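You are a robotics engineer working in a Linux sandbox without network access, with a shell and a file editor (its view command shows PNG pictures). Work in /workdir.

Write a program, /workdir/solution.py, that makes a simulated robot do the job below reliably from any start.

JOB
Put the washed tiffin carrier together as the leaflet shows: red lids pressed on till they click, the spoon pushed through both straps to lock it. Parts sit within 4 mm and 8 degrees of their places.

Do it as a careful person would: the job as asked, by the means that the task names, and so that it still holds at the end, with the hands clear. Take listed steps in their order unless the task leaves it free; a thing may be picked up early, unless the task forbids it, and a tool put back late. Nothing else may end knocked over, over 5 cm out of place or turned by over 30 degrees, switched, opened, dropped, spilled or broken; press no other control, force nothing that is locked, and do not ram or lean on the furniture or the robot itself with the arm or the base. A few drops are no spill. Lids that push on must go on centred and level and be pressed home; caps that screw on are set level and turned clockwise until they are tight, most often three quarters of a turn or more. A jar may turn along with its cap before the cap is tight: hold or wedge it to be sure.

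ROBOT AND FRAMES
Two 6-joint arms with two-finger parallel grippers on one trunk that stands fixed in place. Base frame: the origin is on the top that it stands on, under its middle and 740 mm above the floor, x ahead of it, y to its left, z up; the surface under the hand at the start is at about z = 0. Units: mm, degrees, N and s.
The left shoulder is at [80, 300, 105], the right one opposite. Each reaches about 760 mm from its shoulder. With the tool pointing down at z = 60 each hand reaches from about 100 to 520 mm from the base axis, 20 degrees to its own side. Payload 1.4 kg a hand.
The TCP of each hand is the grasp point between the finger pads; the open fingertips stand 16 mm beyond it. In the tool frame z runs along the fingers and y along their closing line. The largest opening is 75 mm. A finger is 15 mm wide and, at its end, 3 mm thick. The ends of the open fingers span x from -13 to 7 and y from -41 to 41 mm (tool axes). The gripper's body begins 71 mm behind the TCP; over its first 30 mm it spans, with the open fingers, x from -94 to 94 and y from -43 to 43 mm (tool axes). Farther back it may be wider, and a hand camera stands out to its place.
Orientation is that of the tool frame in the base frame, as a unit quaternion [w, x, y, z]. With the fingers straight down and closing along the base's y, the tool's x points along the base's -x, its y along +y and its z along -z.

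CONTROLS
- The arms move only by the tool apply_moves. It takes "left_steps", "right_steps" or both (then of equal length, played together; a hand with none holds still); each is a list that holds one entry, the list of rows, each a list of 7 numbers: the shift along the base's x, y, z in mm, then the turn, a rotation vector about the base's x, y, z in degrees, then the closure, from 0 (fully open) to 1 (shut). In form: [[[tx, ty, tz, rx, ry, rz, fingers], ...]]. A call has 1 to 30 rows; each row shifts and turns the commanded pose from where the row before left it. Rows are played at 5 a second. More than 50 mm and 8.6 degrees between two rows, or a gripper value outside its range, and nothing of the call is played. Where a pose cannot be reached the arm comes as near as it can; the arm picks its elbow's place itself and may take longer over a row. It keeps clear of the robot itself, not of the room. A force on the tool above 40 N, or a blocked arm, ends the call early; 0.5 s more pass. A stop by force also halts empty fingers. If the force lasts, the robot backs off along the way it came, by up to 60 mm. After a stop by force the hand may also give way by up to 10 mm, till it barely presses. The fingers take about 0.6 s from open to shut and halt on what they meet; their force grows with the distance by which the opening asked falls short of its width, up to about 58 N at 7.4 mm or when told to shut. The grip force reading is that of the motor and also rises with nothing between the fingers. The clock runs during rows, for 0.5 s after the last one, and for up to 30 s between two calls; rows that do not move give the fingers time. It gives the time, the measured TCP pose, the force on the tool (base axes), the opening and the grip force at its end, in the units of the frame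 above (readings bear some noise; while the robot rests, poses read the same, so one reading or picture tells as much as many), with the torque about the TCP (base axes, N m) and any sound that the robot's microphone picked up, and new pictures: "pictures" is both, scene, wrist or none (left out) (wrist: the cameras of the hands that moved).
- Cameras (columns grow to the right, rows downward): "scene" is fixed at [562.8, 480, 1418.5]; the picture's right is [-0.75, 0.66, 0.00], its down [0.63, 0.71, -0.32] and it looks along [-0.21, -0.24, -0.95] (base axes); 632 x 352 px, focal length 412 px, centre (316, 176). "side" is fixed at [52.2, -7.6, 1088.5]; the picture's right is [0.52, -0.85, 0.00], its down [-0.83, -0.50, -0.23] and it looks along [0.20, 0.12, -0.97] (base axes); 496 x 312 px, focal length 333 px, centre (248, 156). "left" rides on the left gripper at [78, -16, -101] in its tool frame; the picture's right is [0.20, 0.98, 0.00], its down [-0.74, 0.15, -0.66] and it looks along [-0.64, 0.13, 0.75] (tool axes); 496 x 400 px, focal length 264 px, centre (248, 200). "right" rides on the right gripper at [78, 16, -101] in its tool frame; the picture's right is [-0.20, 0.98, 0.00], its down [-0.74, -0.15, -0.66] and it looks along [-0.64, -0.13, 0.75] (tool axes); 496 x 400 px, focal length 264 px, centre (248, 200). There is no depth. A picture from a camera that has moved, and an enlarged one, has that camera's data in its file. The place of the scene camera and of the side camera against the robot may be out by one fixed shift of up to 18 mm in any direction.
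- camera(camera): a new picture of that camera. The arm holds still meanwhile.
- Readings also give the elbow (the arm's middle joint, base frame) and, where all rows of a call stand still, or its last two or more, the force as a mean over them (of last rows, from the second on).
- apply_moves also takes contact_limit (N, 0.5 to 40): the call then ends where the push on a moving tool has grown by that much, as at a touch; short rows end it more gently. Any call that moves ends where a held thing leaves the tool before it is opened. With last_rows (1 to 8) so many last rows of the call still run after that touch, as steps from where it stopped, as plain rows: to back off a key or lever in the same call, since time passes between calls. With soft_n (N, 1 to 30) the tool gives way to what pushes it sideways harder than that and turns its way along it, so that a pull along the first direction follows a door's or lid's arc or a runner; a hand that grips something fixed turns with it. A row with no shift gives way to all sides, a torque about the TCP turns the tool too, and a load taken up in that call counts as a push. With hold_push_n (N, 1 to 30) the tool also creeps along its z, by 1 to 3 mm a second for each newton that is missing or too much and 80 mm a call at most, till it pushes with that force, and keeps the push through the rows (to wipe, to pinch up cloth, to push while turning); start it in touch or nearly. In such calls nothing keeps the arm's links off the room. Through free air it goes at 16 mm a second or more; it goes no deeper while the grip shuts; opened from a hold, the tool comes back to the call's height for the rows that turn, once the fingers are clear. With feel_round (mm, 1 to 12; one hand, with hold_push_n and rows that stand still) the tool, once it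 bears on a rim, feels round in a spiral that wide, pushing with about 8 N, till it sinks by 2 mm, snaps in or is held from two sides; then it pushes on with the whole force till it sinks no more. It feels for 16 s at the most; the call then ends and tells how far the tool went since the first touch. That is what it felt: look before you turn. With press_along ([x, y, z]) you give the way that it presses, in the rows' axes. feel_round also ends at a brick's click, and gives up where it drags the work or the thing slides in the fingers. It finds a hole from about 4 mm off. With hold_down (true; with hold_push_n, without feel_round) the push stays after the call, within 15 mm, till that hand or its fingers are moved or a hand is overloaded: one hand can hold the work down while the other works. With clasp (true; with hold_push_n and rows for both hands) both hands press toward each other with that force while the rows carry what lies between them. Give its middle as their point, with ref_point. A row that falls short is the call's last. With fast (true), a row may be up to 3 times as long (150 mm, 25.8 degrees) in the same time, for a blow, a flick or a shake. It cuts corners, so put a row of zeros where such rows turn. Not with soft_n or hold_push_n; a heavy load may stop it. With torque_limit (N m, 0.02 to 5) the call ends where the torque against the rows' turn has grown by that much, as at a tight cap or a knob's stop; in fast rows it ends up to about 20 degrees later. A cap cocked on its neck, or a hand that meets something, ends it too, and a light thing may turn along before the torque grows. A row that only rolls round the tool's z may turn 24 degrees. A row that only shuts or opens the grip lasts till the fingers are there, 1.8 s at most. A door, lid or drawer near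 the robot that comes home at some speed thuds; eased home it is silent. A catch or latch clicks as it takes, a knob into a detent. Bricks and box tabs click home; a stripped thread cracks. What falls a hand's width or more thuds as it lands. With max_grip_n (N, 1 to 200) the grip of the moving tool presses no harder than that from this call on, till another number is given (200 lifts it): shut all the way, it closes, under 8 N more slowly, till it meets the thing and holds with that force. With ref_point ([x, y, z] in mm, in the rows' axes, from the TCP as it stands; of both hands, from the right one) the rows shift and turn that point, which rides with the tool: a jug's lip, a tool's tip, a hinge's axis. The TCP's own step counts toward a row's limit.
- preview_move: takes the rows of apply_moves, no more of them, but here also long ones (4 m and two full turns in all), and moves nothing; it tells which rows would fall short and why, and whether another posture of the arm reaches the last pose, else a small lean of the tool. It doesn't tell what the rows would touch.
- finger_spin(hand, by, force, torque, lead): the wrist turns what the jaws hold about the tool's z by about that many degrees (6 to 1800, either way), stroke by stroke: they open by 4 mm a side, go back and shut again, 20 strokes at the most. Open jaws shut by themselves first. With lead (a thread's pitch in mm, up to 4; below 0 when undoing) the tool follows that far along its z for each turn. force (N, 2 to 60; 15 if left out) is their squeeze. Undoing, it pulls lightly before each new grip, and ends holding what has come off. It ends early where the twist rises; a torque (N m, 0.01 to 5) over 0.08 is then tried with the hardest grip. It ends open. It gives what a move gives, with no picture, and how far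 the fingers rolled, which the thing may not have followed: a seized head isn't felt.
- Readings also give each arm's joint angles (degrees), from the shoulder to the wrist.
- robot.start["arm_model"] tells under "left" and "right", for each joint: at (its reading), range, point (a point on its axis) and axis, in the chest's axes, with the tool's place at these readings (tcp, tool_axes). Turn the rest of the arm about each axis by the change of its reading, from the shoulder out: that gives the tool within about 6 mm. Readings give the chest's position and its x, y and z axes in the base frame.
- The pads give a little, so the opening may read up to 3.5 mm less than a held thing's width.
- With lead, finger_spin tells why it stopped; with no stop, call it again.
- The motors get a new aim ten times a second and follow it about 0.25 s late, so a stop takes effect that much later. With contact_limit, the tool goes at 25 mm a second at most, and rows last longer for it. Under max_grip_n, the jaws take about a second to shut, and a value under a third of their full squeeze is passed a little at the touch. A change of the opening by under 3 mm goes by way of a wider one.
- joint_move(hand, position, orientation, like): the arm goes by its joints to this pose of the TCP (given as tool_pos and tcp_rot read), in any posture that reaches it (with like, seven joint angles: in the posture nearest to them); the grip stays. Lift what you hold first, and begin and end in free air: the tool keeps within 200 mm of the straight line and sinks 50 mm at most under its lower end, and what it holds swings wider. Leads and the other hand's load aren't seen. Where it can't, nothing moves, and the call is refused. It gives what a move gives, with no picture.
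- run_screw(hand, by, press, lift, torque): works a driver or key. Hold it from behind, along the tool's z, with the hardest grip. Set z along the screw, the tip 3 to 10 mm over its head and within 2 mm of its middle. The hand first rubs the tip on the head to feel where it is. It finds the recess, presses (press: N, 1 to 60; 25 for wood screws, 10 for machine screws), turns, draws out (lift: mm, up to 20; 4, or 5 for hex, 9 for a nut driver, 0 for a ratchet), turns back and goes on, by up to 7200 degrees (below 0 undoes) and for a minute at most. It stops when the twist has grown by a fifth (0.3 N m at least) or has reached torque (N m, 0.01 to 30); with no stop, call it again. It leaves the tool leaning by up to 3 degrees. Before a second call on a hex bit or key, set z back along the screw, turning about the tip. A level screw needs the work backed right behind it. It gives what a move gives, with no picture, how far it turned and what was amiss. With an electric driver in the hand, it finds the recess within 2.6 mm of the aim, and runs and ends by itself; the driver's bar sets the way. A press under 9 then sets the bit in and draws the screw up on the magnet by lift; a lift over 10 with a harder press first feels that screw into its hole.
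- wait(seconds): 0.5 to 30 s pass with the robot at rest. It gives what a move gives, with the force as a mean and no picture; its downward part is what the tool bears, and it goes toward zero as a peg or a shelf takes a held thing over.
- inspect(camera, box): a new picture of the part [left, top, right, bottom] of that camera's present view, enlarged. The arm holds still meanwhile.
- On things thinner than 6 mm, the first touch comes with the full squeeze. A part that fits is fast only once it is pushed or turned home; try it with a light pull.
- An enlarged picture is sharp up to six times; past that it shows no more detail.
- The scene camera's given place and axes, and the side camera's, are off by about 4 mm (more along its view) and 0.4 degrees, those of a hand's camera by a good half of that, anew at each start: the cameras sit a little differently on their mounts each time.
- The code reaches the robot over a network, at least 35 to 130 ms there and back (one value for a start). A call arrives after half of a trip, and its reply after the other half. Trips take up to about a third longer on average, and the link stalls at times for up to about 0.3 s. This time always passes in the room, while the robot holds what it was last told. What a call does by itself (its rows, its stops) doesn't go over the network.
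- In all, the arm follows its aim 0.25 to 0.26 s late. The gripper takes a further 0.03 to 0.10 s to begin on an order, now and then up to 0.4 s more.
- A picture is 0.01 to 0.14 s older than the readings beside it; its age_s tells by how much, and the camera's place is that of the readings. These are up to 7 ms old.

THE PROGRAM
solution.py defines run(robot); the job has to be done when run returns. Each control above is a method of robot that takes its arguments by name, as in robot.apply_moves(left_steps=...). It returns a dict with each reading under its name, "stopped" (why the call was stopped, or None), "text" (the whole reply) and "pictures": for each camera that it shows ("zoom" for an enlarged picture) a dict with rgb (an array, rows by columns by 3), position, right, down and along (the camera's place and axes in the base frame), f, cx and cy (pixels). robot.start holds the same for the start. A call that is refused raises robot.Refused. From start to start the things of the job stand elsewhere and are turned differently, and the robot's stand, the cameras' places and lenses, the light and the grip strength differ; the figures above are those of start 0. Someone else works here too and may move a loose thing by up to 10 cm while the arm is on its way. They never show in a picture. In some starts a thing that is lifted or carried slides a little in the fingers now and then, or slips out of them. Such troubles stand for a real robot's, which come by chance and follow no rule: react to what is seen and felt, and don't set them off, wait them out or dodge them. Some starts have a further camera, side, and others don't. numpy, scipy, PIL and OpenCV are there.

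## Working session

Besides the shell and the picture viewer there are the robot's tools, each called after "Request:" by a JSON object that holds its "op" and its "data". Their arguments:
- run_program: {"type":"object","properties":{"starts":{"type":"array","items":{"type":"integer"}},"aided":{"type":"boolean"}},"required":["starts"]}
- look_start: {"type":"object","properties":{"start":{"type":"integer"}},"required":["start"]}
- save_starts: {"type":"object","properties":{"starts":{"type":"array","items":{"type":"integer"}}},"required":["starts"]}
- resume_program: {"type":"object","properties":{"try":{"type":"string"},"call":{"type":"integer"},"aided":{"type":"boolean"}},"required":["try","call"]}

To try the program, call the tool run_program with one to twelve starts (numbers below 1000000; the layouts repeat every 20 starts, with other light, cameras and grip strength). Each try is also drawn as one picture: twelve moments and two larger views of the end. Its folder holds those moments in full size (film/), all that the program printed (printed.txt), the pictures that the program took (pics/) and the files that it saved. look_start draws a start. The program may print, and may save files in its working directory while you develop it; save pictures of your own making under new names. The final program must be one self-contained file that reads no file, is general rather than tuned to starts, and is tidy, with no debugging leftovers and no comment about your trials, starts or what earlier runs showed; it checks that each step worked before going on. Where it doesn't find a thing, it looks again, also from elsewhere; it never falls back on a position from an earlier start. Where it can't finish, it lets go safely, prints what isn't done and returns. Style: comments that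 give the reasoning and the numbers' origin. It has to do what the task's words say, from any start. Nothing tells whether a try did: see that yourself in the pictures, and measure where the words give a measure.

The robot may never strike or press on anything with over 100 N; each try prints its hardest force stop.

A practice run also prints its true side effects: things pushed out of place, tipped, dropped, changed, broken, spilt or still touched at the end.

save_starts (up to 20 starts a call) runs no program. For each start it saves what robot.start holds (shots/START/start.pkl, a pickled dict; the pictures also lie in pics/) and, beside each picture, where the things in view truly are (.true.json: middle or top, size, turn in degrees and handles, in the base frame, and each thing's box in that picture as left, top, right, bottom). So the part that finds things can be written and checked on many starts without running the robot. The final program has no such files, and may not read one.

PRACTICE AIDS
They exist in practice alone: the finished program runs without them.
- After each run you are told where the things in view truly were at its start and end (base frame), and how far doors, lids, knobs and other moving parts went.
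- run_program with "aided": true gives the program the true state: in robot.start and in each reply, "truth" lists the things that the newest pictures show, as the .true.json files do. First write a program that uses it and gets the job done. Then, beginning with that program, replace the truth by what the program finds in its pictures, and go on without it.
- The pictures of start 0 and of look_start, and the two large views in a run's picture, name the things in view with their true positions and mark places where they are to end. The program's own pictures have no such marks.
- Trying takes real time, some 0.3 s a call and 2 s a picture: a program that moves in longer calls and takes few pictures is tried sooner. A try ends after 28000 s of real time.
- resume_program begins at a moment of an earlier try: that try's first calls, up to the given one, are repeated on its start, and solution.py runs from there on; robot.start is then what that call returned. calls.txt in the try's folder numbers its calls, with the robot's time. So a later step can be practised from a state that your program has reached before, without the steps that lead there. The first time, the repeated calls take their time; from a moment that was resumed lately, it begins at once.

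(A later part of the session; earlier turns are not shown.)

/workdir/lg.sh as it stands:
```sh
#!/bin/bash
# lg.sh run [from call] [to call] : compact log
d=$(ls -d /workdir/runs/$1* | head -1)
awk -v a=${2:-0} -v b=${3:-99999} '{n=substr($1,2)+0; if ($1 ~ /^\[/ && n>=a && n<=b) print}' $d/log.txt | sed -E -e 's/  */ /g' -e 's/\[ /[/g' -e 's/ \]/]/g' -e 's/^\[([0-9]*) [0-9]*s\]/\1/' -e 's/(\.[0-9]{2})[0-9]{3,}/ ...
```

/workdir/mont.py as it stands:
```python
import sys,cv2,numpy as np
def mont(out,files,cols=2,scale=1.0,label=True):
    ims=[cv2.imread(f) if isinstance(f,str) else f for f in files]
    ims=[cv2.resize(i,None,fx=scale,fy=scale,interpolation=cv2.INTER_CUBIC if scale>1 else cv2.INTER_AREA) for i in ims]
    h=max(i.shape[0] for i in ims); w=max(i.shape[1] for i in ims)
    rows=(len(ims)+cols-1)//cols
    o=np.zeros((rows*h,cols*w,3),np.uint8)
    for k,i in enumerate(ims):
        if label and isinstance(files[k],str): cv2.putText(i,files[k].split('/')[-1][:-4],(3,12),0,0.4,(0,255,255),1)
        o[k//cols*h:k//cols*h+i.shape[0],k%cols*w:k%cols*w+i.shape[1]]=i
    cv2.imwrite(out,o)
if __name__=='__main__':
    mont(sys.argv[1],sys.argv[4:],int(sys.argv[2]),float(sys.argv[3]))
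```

View /workdir/tmp/a.png

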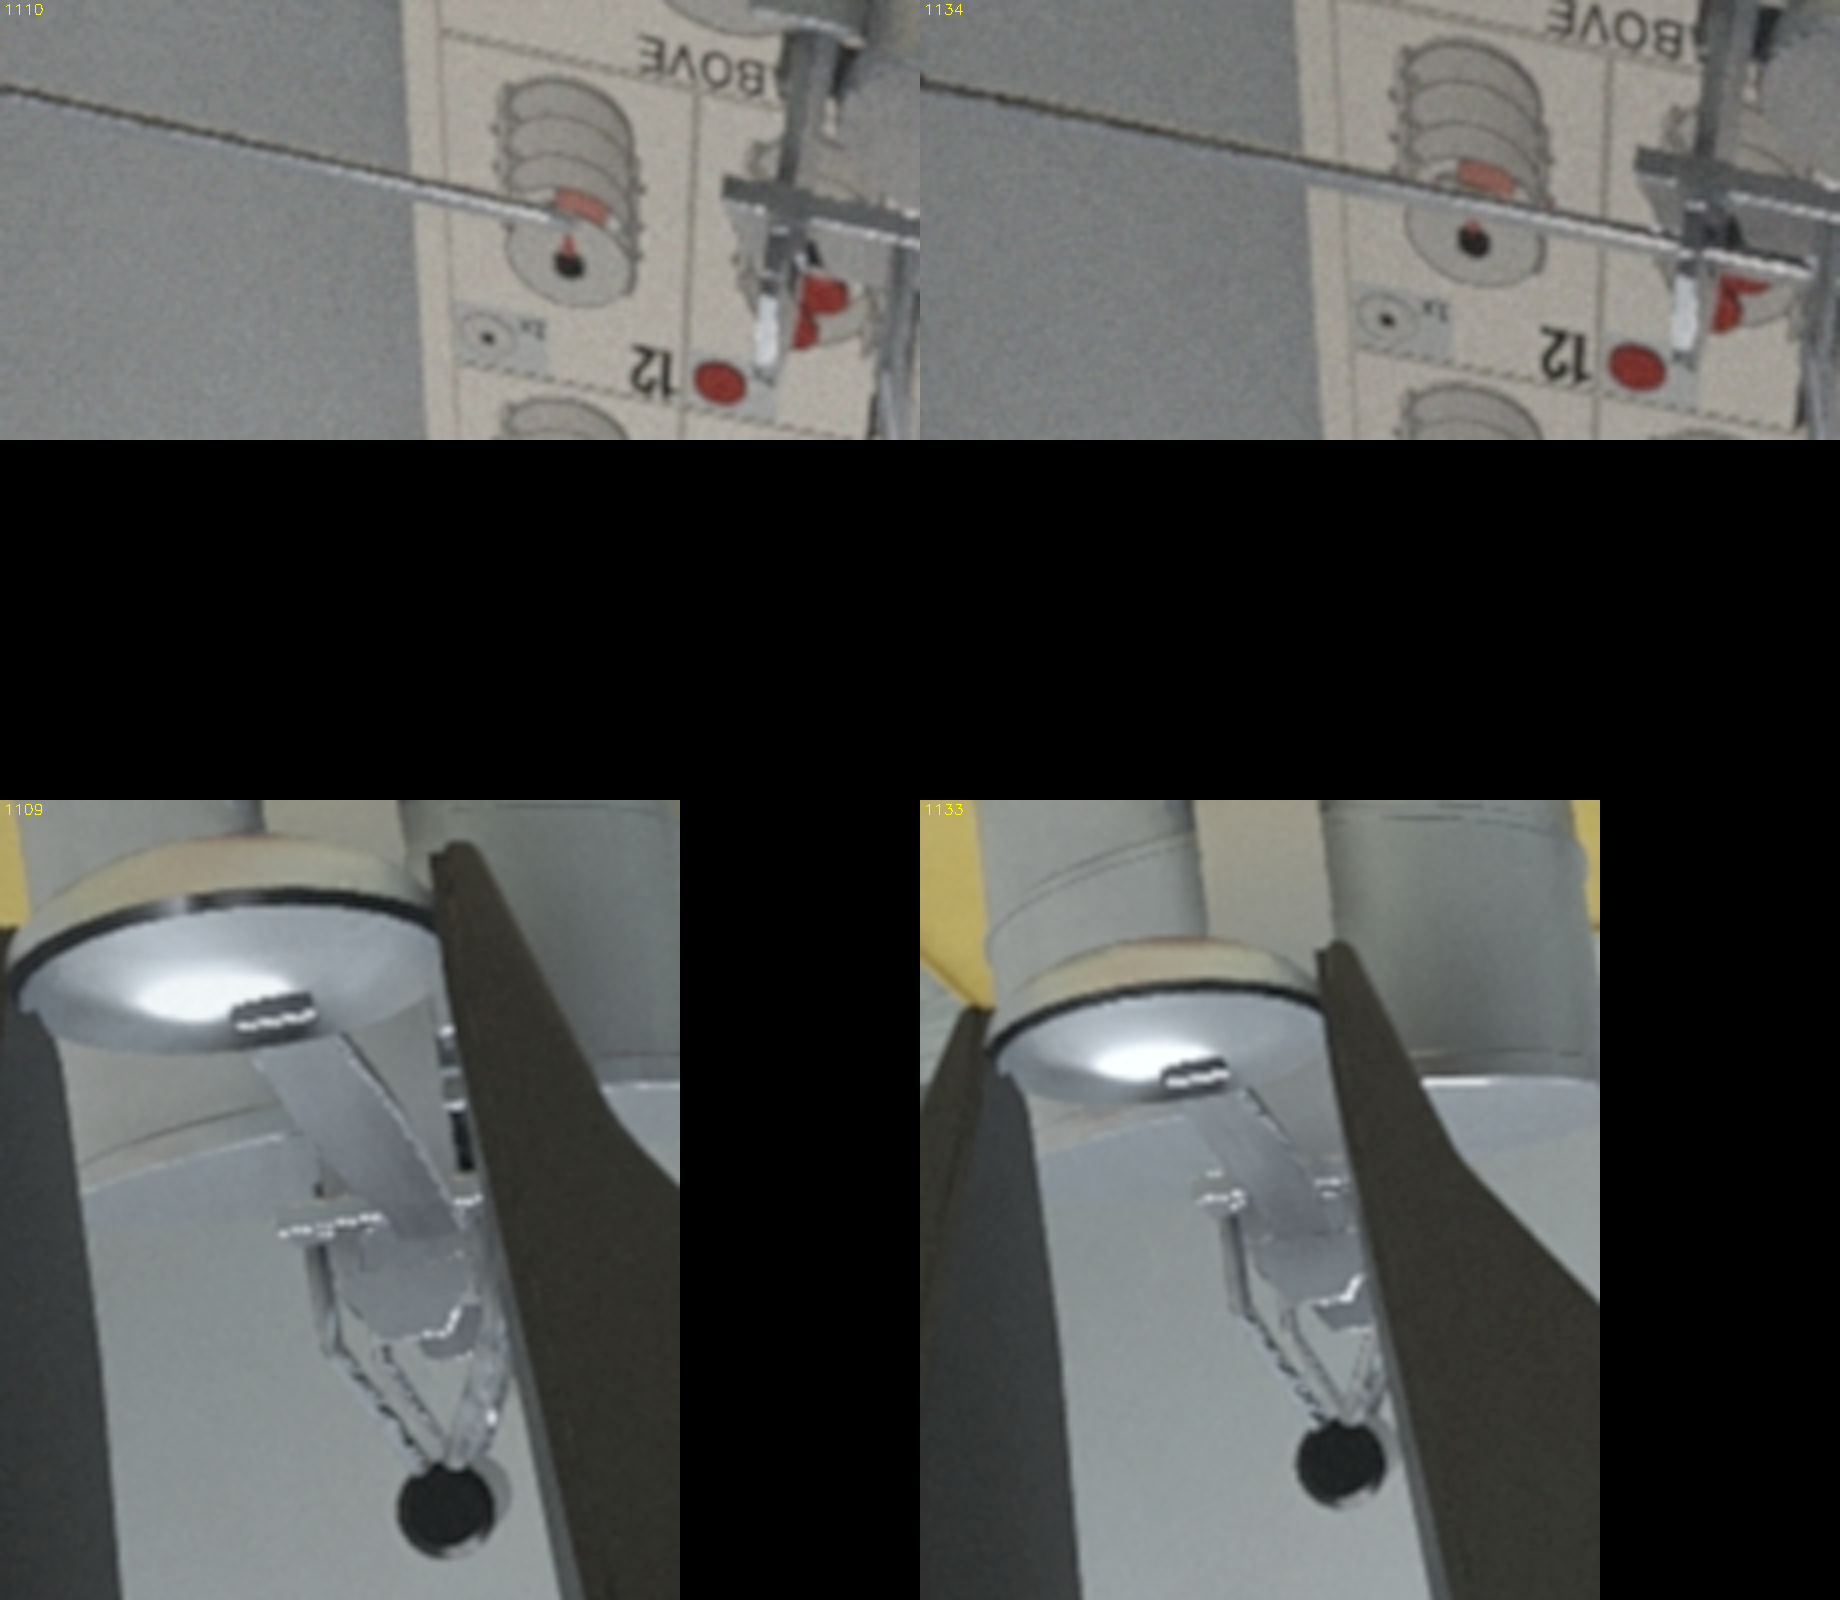

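```bash
cd /workdir && n=$(./lg.sh 025_start25 | grep "PUT spoon" | cut -d' ' -f1); W=130 ./lg.sh 025_start25 $n 1400 | grep -v "see .* \(knobbed\|frame\|two-well\)" | awk '/glide/ {g++; if (g>2) next} !/glide/ {g=0} {print}' | tail -n +12
```

```text
1178 glide r z=30.1 miss [0.7 0.2 1.6] 0.3 F [0. -0. 2.] 
1181 width 24.9
1181 PLACE right spoon
1183 see 1183 spoon: OK 0.88/0/189 [0.6 0. 0.1 0.1 0.1 0.1] sd [1.6 3.6 2.6]
1183 way 0 0 10.47
1186 see 1186 handle: OK 0.77/1/283 0.76/0/283 [-0.1 0.4 0.3 -0.1 -0.1 -0.3] sd [1.8 2.4 2.4]
1186 way 0 0 10.45
1187 watch 5 1.18
1190 see 1190 spoon: OK 0.84/4/190 0.89/2/189 [-0.3 -0.3 -0. 0. -0.1 -0.1] sd [1.1 0.2 0.4]
1190 see 1190 handle: OK 0.82/4/273 0.82/1/256 [0.3 -1.7 -0.3 -0.2 -0.1 -0.3] sd [1.1 1. 1.]
1191 see 1191 handle: OK 0.81/3/345 0.82/3/344 [0.5 1.4 -3. 0.2 -0.8 -0.2] sd [2.6 2.3 2.4]
1191 see 1191 spoon: OK 0.82/3/102 0.83/33/115 [-0.6 0.4 -0.6 -0.5 -0.1 0.] sd [1.1 0.9 0.5]
1192 glide r z=170.1 miss [-0. 0.5 1.] 0.9 F [4. 2. 2.] 
1193 glide r z=170.1 miss [0.4 0.1 0.3] 0.7 F [1. 1. 1.] 
1196 see 1196 spoon: OK 0.79/2/190 0.87/2/182 [-0.1 -0.2 -0. 0.3 -0. 0.] sd [0.7 0.1 0.2]
1196 see 1196 handle: OK 0.82/5/209 0.84/0/205 [0. 1.7 0.3 0. -0.1 0.1] sd [0.7 0.8 0.8]
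1197 see 1197 handle: OK 0.82/1/348 0.83/0/348 [0.1 0.4 -0.3 0.1 -0.2 -0.1] sd [0.9 0.9 0.9]
1197 see 1197 spoon: OK 0.80/2/118 0.99/20/110 [-0.2 0.1 -0.5 -0.3 0.1 -0.] sd [0.8 0.7 0.4]
1198 glide r z=170.1 miss [-1.5 1.3 1.8] 0.6 F [4. 2. 3.] 
1199 glide r z=170.1 miss [-0.3 0.3 1.4] 0.4 F [-0. 0. -0.] 
1209 see 1209 spoon: OK 0.77/3/184 0.83/1/180 [-0. -0.1 0.2 0.2 -0.1 -0.1] sd [0.6 0.1 0.2]
1209 see 1209 handle: OK 0.80/9/228 0.82/1/217 [0.2 0.2 0.4 -0. -0.1 -1.2] sd [0.8 1.1 1.]
1210 see 1210 handle: OK 0.84/23/355 0.86/2/350 [4.8 -0.3 -0.1 0.1 -0.6 0.6] sd [1. 1. 0.9]
1210 see 1210 spoon: OK 0.63/9/119 0.98/33/115 [0.3 0.5 0.7 -0.4 -0.3 0.2] sd [0.8 0.7 0.4]
1210 enter 156.2 0 False [155.34 2.53 1.61 0.49]
1211 glide r z=170.1 miss [-1.3 -5. -5.] 1.1 F [2. 3. 2.] 
1213 see 1213 spoon: OK 0.78/2/186 0.79/1/188 [-0.1 -0. 0.1 0.2 -0. -0.1] sd [0.5 0.1 0.2]
1213 see 1213 handle: OK 0.85/15/213 0.87/1/201 [0. -2.5 0.2 0.2 0. -0.4] sd [0.7 0.7 0.7]
1214 see 1214 handle: OK 0.84/2/350 0.85/0/341 [0.2 0. -0.1 0. 0. -0.] sd [0.2 0.4 0.1]
1214 see 1214 spoon: OK 0.70/4/116 0.94/11/119 [-0.9 9.1 -1.3 -6.6 0. -6.6] sd [0.7 0.6 0.3]
1215 glide r z=170.1 miss [-1.9 -3.3 -4.5] 1.2 F [1. 1. 0.] 
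1216 glide r z=170.1 miss [0. -2.3 -2.4] 0.9 F [-1. -0. -3.] 
1226 see 1226 spoon: OK 0.78/11/189 0.79/7/194 [-1.8 -9.3 -0.2 1.4 -0.1 6.7] sd [4. 3.4 0.3]
1226 see 1226 handle: OK 0.89/4/224 [0.1 1.6 0.2 -0.2 -0. 0.7] sd [0.8 1.1 1.]
1227 see 1227 handle: OK 0.86/1/338 [-0.1 0.1 -0.1 0. 0. -0.1] sd [0.4 0.5 0.1]
1227 see 1227 spoon: OK 0.72/10/130 0.84/4/119 [0.3 0.5 0.7 0.6 0.1 0.1] sd [1.2 0.5 0.3]
1227 enter 156.2 1 False [150.04 9.96 2.19 6.14]
1228 glide r z=170.1 miss [10.5 2. 3.1] 2.0 F [-3. -2. -3.] 
1230 see 1230 spoon: OK 0.78/1/170 0.82/3/159 [-0.1 -0.1 -0.2 -0. 0. 0.1] sd [0.9 0.2 0.2]
1230 see 1230 handle: OK 0.76/22/290 0.81/4/236 [-0.1 -3.2 -0.5 0. 0. -0.4] sd [0.6 0.7 0.7]
1231 see 1231 handle: OK 0.86/1/315 [0.6 0.2 -0.2 0. -0.1 -0.1] sd [0.9 0.9 0.9]
1231 see 1231 spoon: OK 0.75/1/135 0.99/15/101 [-1.8 12.1 -2.7 -7.3 -1. -7.7] sd [0.9 0.6 0.3]
1232 glide r z=170.1 miss [-4.1 8. 7.4] 2.6 F [4. -3. 3.] 
1234 see 1234 spoon: NO 0.45/4/144 0.65/19/134 [-16.4 3.9 -12. 4.4 -6.5 -1.1] sd [4.1 3.6 0.3]
1234 see 1234 handle: OK 0.38/12/258 0.70/8/229 [4.5 8.7 0.7 0. -0. 0.5] sd [0.6 0.6 0.6]
1235 see 1235 handle: OK 0.64/12/340 0.69/10/326 [-0.8 -1.4 0.4 -0. -0.1 -0.4] sd [2.4 0.8 0.1]
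1235 see 1235 spoon: OK 0.87/21/113 0.92/13/120 [4. -3.6 0. 3.6 0.1 2.3] sd [4.1 3.6 0.3]
1236 glide r z=170.1 miss [-5.4 -1.9 -3.9] 1.0 F [-1. 1. -3.] 
1237 glide r z=170.1 miss [-3.2 -2.7 -2.7] 0.8 F [3. 3. 1.] 
1238 TROUBLE the spoon sticks on its way in
1240 glide l z=248.3 miss [-3.3 -0.1 0.4] 0.7 F [0. 2. -3.] 
1241 glide l z=268.3 miss [-0.4 0.4 0.8] 0.4 F [3. 0. -3.] 
1243 PLACE right spoon
1245 see 1245 spoon: OK 0.54/8/190 0.93/10/190 [-3.8 -8.1 1.3 6.3 2.3 6.1] sd [3.9 0.7 0.3]
1246 way 0 0 12.0
1249 see 1249 handle: OK 0.77/10/281 0.79/0/277 [-1.1 -3.9 0.7 -0. -0.2 -1.3] sd [1.5 2.1 2.2]
1249 way 0 0 12.0
1250 watch 5 1.19
1253 see 1253 spoon: OK 0.83/4/190 0.85/1/191 [-1.7 -0.1 -0.8 -0.2 -0.2 -0.1] sd [2.1 0.2 0.7]
1253 see 1253 handle: OK 0.82/12/239 0.83/1/239 [0. -2.9 -0.8 0. 0.2 -0.6] sd [0.7 1. 1.]
1254 see 1254 handle: OK 0.83/5/340 0.83/3/341 [3.3 -1.7 -2.4 0.1 -0.9 -0.1] sd [2.5 2.3 2.4]
1254 see 1254 spoon: OK 0.75/5/121 0.78/26/133 [2.2 0.4 1.2 -0.4 -0.2 0.1] sd [1.5 1. 0.6]
1255 glide r z=170.1 miss [-0.2 0.4 0.9] 0.6 F [4. 1. 3.] 
1256 glide r z=170.1 miss [0.3 0.2 3.4] 0.6 F [-2. -2. -3.] 
1258 see 1258 spoon: OK 0.83/5/190 0.87/1/190 [-0.8 -0.2 -0.2 0.1 0. 0.1] sd [1. 0.1 0.3]
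1258 see 1258 handle: OK 0.84/2/215 0.83/0/200 [0. 0.6 0.2 0. 0. -0.1] sd [0.6 0.8 0.8]
1259 see 1259 handle: OK 0.85/1/339 0.86/1/339 [0.3 0.1 -0.5 -0. -0.2 -0.2] sd [1.3 1.2 1.2]
1259 see 1259 spoon: OK 0.79/5/112 0.95/18/105 [0.5 0.5 0.4 -0.6 -0.2 0.1] sd [1. 0.8 0.4]
1260 glide r z=170.1 miss [-0.2 0.2 0.3] 0.3 F [3. 1. 2.] 
1261 glide r z=170.1 miss [0.8 -1.3 -0.4] 0.5 F [-2. -2. -4.] 
1266 see 1266 spoon: OK 0.84/6/190 0.88/0/189 [-0.1 -0.2 -0.3 0.1 -0.1 0.1] sd [0.8 0.1 0.2]
1266 see 1266 handle: OK 0.82/3/214 0.82/2/207 [0.1 -0.5 1. 0.1 -0.1 -0.4] sd [0.7 0.9 0.8]
1267 see 1267 handle: OK 0.84/1/338 0.86/1/338 [0.2 0.1 -0.2 0.1 -0.3 -0.2] sd [1. 1. 0.9]
1267 see 1267 spoon: OK 0.78/4/121 0.98/17/103 [-0.6 0.6 0.1 -0.3 -0.2 0.1] sd [0.9 0.7 0.4]
1267 enter 156.2 0 False [149.14 1.27 0.27 0.3]
1268 glide r z=170.1 miss [-0.5 0. -1.] 0.3 F [1. -1. 0.] 
1270 see 1270 spoon: OK 0.77/2/172 0.83/5/166 [-0.1 -0.2 -0.2 0.1 -0. 0.1] sd [0.6 0.1 0.2]
1270 see 1270 handle: OK 0.75/3/216 0.82/2/192 [0. -1. 0. 0.1 0. -0.1] sd [0.6 0.6 0.6]
1271 see 1271 handle: OK 0.85/1/337 [0. -0. -0.1 0. -0. -0.1] sd [0.1 0.4 0.1]
1271 see 1271 spoon: OK 0.72/3/131 0.91/13/116 [-0.2 0.2 0.1 -0.1 -0.2 0.1] sd [0.7 0.5 0.2]
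1272 glide r z=170.1 miss [-0.3 0.2 -0.2] 0.2 F [-2. -2. -3.] 
1274 see 1274 spoon: OK 0.76/2/161 0.81/1/163 [-0.1 -0.1 -0.2 0.1 0. 0.] sd [0.5 0.1 0.2]
1274 see 1274 handle: OK 0.72/2/215 0.78/3/195 [-0. -0.6 -0.4 0. 0.1 -0.1] sd [0.5 0.6 0.6]
1275 see 1275 handle: OK 0.85/1/325 [0.1 -0. -0. 0. -0. -0.] sd [0.1 0.3 0.1]
1275 see 1275 spoon: OK 0.71/3/158 0.91/29/131 [0.1 0.2 0.2 -0. -0.1 0.1] sd [0.6 0.4 0.2]
1276 glide r z=170.1 miss [-0.9 -0.4 0.1] 0.3 F [-3. -3. -4.] 
1278 see 1278 spoon: OK 0.74/1/143 0.79/1/127 [-0.1 -0.1 -0.1 0.1 -0. 0.] sd [0.5 0.1 0.1]
1278 see 1278 handle: OK 0.73/1/213 0.80/3/194 [0.1 -0.4 0.4 -0. 0. -0.1] sd [0.5 0.6 0.6]
1279 see 1279 handle: OK 0.85/1/318 [-0.1 -0. 0. 0. -0. -0.1] sd [0.1 0.3 0.1]
1279 see 1279 spoon: OK 0.68/3/171 0.97/31/139 [0.3 -0. 0.3 -0.1 -0.2 -0.] sd [0.6 0.3 0.2]
1280 glide r z=170.1 miss [-0.9 -0.2 0.7] 0.3 F [-2. -3. -4.] 
1282 see 1282 spoon: OK 0.74/1/134 0.77/3/106 [0. -0. -0.2 0.1 -0. 0.] sd [0.4 0.1 0.1]
1282 see 1282 handle: OK 0.79/0/213 0.79/3/193 [-0. -0.2 0.1 0. 0. -0.] sd [0.5 0.5 0.5]
1283 see 1283 handle: OK 0.85/1/315 [-0.1 -0. 0.1 0. -0. -0.] sd [0.1 0.2 0.1]
1283 see 1283 spoon: OK 0.62/4/175 0.96/30/121 [0.5 -0. 0.3 -0. -0.1 0.] sd [0.5 0.3 0.2]
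1284 glide r z=170.1 miss [0.2 0.7 0.] 0.2 F [-2. -3. -3.] 
1286 see 1286 spoon: NO 0.62/1/144 0.68/1/129 [0.7 -0.1 -0.8 1.9 -0.9 0.4] sd [0.4 0.1 0.1]
1286 see 1286 handle: OK 0.77/1/215 0.78/1/205 [-0. 0.4 -0.1 0.1 0.1 0.1] sd [0.5 0.5 0.5]
1287 see 1287 handle: OK 0.86/1/311 [-0.1 -0. 0.1 0. -0. -0.] sd [0.1 0.2 0.1]
1287 see 1287 spoon: OK 0.63/2/176 0.95/33/99 [0.1 0. 0.2 0. -0.1 0.] sd [0.4 0.3 0.2]
1288 glide r z=170.1 miss [-0.4 -0. -0.7] 0.2 F [-3. -4. -3.] 
1290 see 1290 spoon: NO 0.60/0/145 0.56/14/67 [-0. 0. -0.1 -0. -0. -0.] sd [0.3 0.1 0.1]
1290 see 1290 handle: OK 0.84/4/221 0.83/1/213 [0.1 -0.5 0.6 0.1 0. -0.] sd [0.5 0.5 0.5]
1291 see 1291 handle: OK 0.87/1/302 [-0. -0. 0. 0. -0. -0.] sd [0.1 0.2 0.1]
1291 see 1291 spoon: OK 0.63/2/178 0.93/32/97 [0.1 0. 0. -0. -0.1 0.] sd [0.4 0.2 0.2]
1292 glide r z=170.1 miss [-0.7 -0.8 -0.6] 0.1 F [-2. -4. -4.] 
1294 see 1294 spoon: NO 0.59/1/148 0.65/7/133 [6. 8.3 4.4 -2.3 2.5 -5.4] sd [0.3 0.1 0.1]
1294 see 1294 handle: OK 0.84/1/211 0.84/1/206 [0.1 -0.4 0.1 -0.1 0. -0.] sd [0.5 0.5 0.4]
1295 see 1295 handle: OK 0.87/1/300 [-0.1 -0. 0. 0. -0. -0.] sd [0.1 0.2 0.1]
1295 see 1295 spoon: OK 0.66/4/175 0.92/30/124 [0.1 -0. -0.2 0. -0.2 0.] sd [0.4 0.2 0.2]
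1297 see 1297 spoon: NO 0.62/4/147 0.67/1/82 [1.5 0.2 -1.6 1.9 -1.6 0.1] sd [0.3 0.1 0.1]
1297 see 1297 handle: OK 0.79/1/207 0.80/1/202 [0.1 0.1 -0.1 -0. 0. 0.] sd [0.3 0.1 0.1]
1298 see 1298 handle: OK 0.86/2/297 [-0.2 -0. 0. 0. -0. -0.] sd [0.1 0.2 0.1]
1298 see 1298 spoon: OK 0.64/4/174 0.92/22/126 [8. 10.4 -3.1 -8.9 -2. -7.9] sd [0.3 0.2 0.1]
1299 glide r z=170.1 miss [-12.1 3.9 1.3] 3.0 F [5. 1. 2.] 
1300 glide r z=170.1 miss [-9.7 2.8 1.] 2.3 F [4. 3. 1.] 
1310 see 1310 spoon: OK 0.58/6/124 0.73/4/128 [-1.1 3. 5.2 2.8 2.5 -1.6] sd [1.2 3.5 0.2]
1310 see 1310 handle: OK 0.80/9/191 0.81/1/181 [0.3 2.3 0.5 -0.1 0.1 1.] sd [0.8 1. 0.8]
1311 see 1311 handle: OK 0.72/12/331 0.77/1/343 [1.2 0.2 -0.2 -0. 0. 0.2] sd [0.4 0.4 0.1]
1311 see 1311 spoon: OK 0.30/3/159 0.80/18/120 [2.8 -7.8 -5.4 9.7 -2.8 6.4] sd [1.8 0.3 0.6]
1311 enter 22.90 0 False [22.07 1.24 13.66 2.48]
1312 glide r z=170.1 miss [1.2 -2.6 -0.7] 1.3 F [-2. -3. -4.] 
1314 see 1314 spoon: OK 0.63/6/125 0.68/7/122 [-1.7 -3.6 1.9 -0.8 0.5 1.4] sd [1. 2.8 1.3]
1314 see 1314 handle: OK 0.87/8/210 [0.2 1.5 0.3 -0.1 -0.1 -0.1] sd [0.6 0.7 0.7]
1315 see 1315 handle: OK 0.86/2/331 [-0.5 0.9 -0.4 -0. -0.2 -0.2] sd [0.9 0.8 0.9]
1315 see 1315 spoon: OK 0.78/1/163 0.90/23/167 [-0.1 0.1 -0.2 -0.3 -0.1 -0.] sd [0.7 0.4 0.3]
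1316 glide r z=170.1 miss [5.5 -3.3 -1.4] 1.5 F [6. 4. 2.] 
1317 glide r z=170.1 miss [4.1 -2. -0.5] 1.1 F [5. 5. 2.] 
1327 see 1327 spoon: NO 0.47/1/136 0.56/1/49 [-0.5 0.9 -6.6 -1. -3.7 -0.6] sd [0.6 0.2 0.2]
1327 see 1327 handle: OK 0.80/6/212 0.79/1/209 [0.2 0.7 0.1 -0.1 -0.1 -0.9] sd [0.8 0.9 0.8]
1328 see 1328 handle: OK 0.85/1/291 [-0.2 0.1 0.1 0. -0. -0.1] sd [0.2 0.4 0.1]
1328 see 1328 spoon: OK 0.75/1/169 0.86/21/69 [-0.3 0. -0.2 -0.1 -0.1 -0.] sd [0.7 0.4 0.2]
1328 enter 22.90 1 False [18.43 1.5 0.43 1.38]
1329 glide r z=170.1 miss [1.4 1.2 1.] 0.4 F [-2. -4. -2.] 
1331 see 1331 spoon: NO 0.56/3/144 0.59/0/135 [-0.5 0.3 0.3 0.5 0.3 -0.4] sd [0.4 0.2 0.1]
1331 see 1331 handle: OK 0.82/1/224 0.82/0/219 [0.1 0.2 0.2 0. 0. 0.1] sd [0.4 0.4 0.4]
1332 see 1332 handle: OK 0.83/0/271 0.84/0/272 [-0.1 0.1 0. 0. -0. -0.] sd [0.1 0.3 0.1]
1332 see 1332 spoon: OK 0.72/3/162 0.83/13/73 [-0.2 -0. -0.4 0.1 -0.1 -0.] sd [0.5 0.3 0.2]
1333 glide r z=170.1 miss [0.3 -0.7 0.] 0.4 F [-2. -5. -4.] 
1335 see 1335 spoon: NO 0.53/2/136 0.53/5/98 [-0. -0. 0.1 0.1 0. 0.2] sd [0.4 0.2 0.1]
1335 see 1335 handle: OK 0.78/2/197 0.79/1/159 [0.1 0.3 0.4 0.1 0. 0.] sd [0.4 0.4 0.4]
1336 see 1336 handle: OK 0.83/1/278 0.83/0/282 [-0.1 0. -0. -0. -0. -0.] sd [0.1 0.3 0.1]
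1336 see 1336 spoon: OK 0.70/2/169 0.84/10/133 [0.1 -0.1 -0.3 0.1 0. -0.] sd [0.5 0.3 0.2]
1340 glide r z=212.6 miss [-1.4 -2.1 -0.5] 0.3 F [-4. -5. -4.] 
1341 glide r z=242.6 miss [-0.4 -0.3 0.3] 0.1 F [-3. -5. -6.] 
1343 see 1343 spoon: OK 0.75/4/113 0.76/1/106 [1.1 -0.4 0.2 0. 0.5 -0.7] sd [1.1 1.1 0.8]
1343 after True [0.66 0.18 0.35 0.66]
1343 truth locking spoon [285.0, 133.0, 167.0] -91.0 0 [164.0, 170.0] belief [284.46 133.49 170.06] -90.6
```

```bash
cd /workdir && S=1.6 C=2 RAW=1 python3 vs.py 025_start25 1295 1336 1335 1343
```

```text
(no output)
```

View /workdir/tmp/a.png

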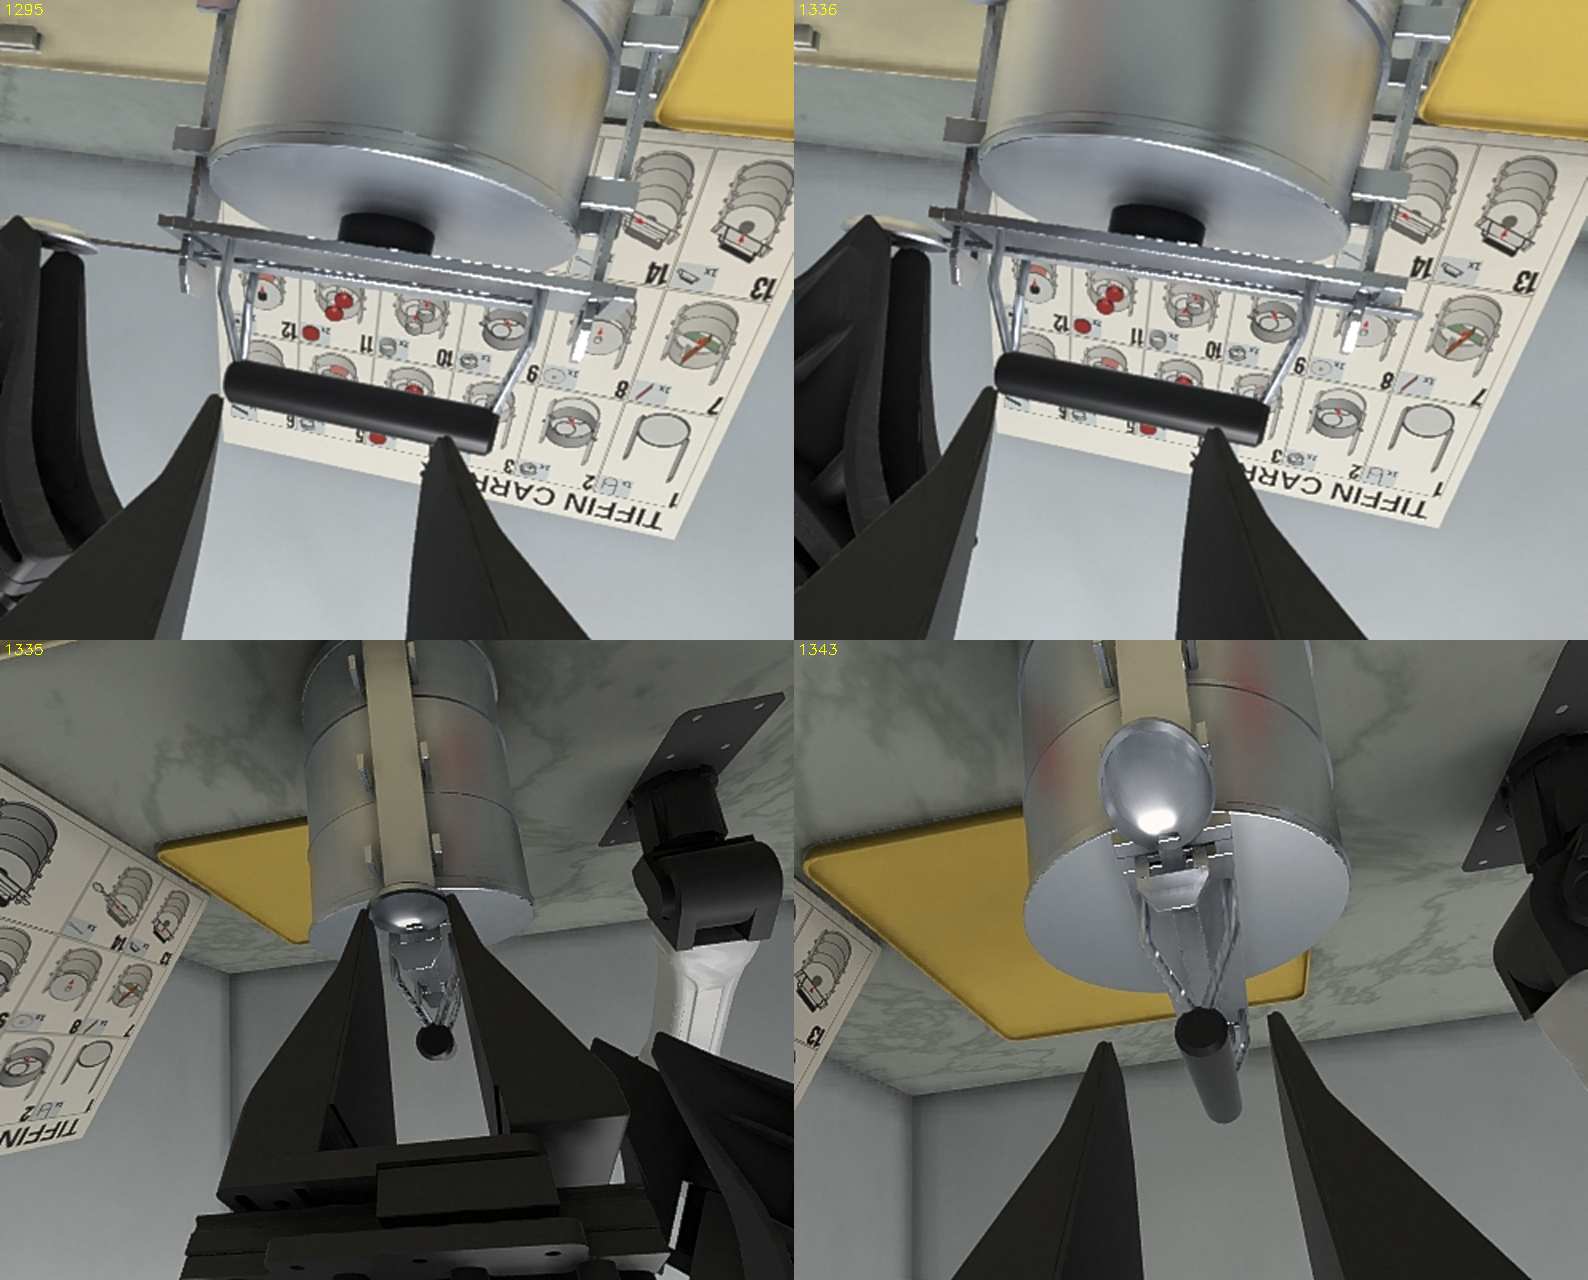

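```bash
cd /workdir && wc -l src/*.py
```

```text
   161 src/a_geometry.py
   217 src/b_shapes0.py
   210 src/b_shapes1.py
   231 src/c_vision.py
   107 src/d_kinds.py
    72 src/d_overview.py
   184 src/d_planning0.py
   170 src/d_tracking.py
    82 src/e_arm.py
   283 src/f_cell.py
   218 src/g_finding.py
   488 src/h_handling.py
   134 src/i_job.py
    93 src/z_debug.py
  2650 total
```

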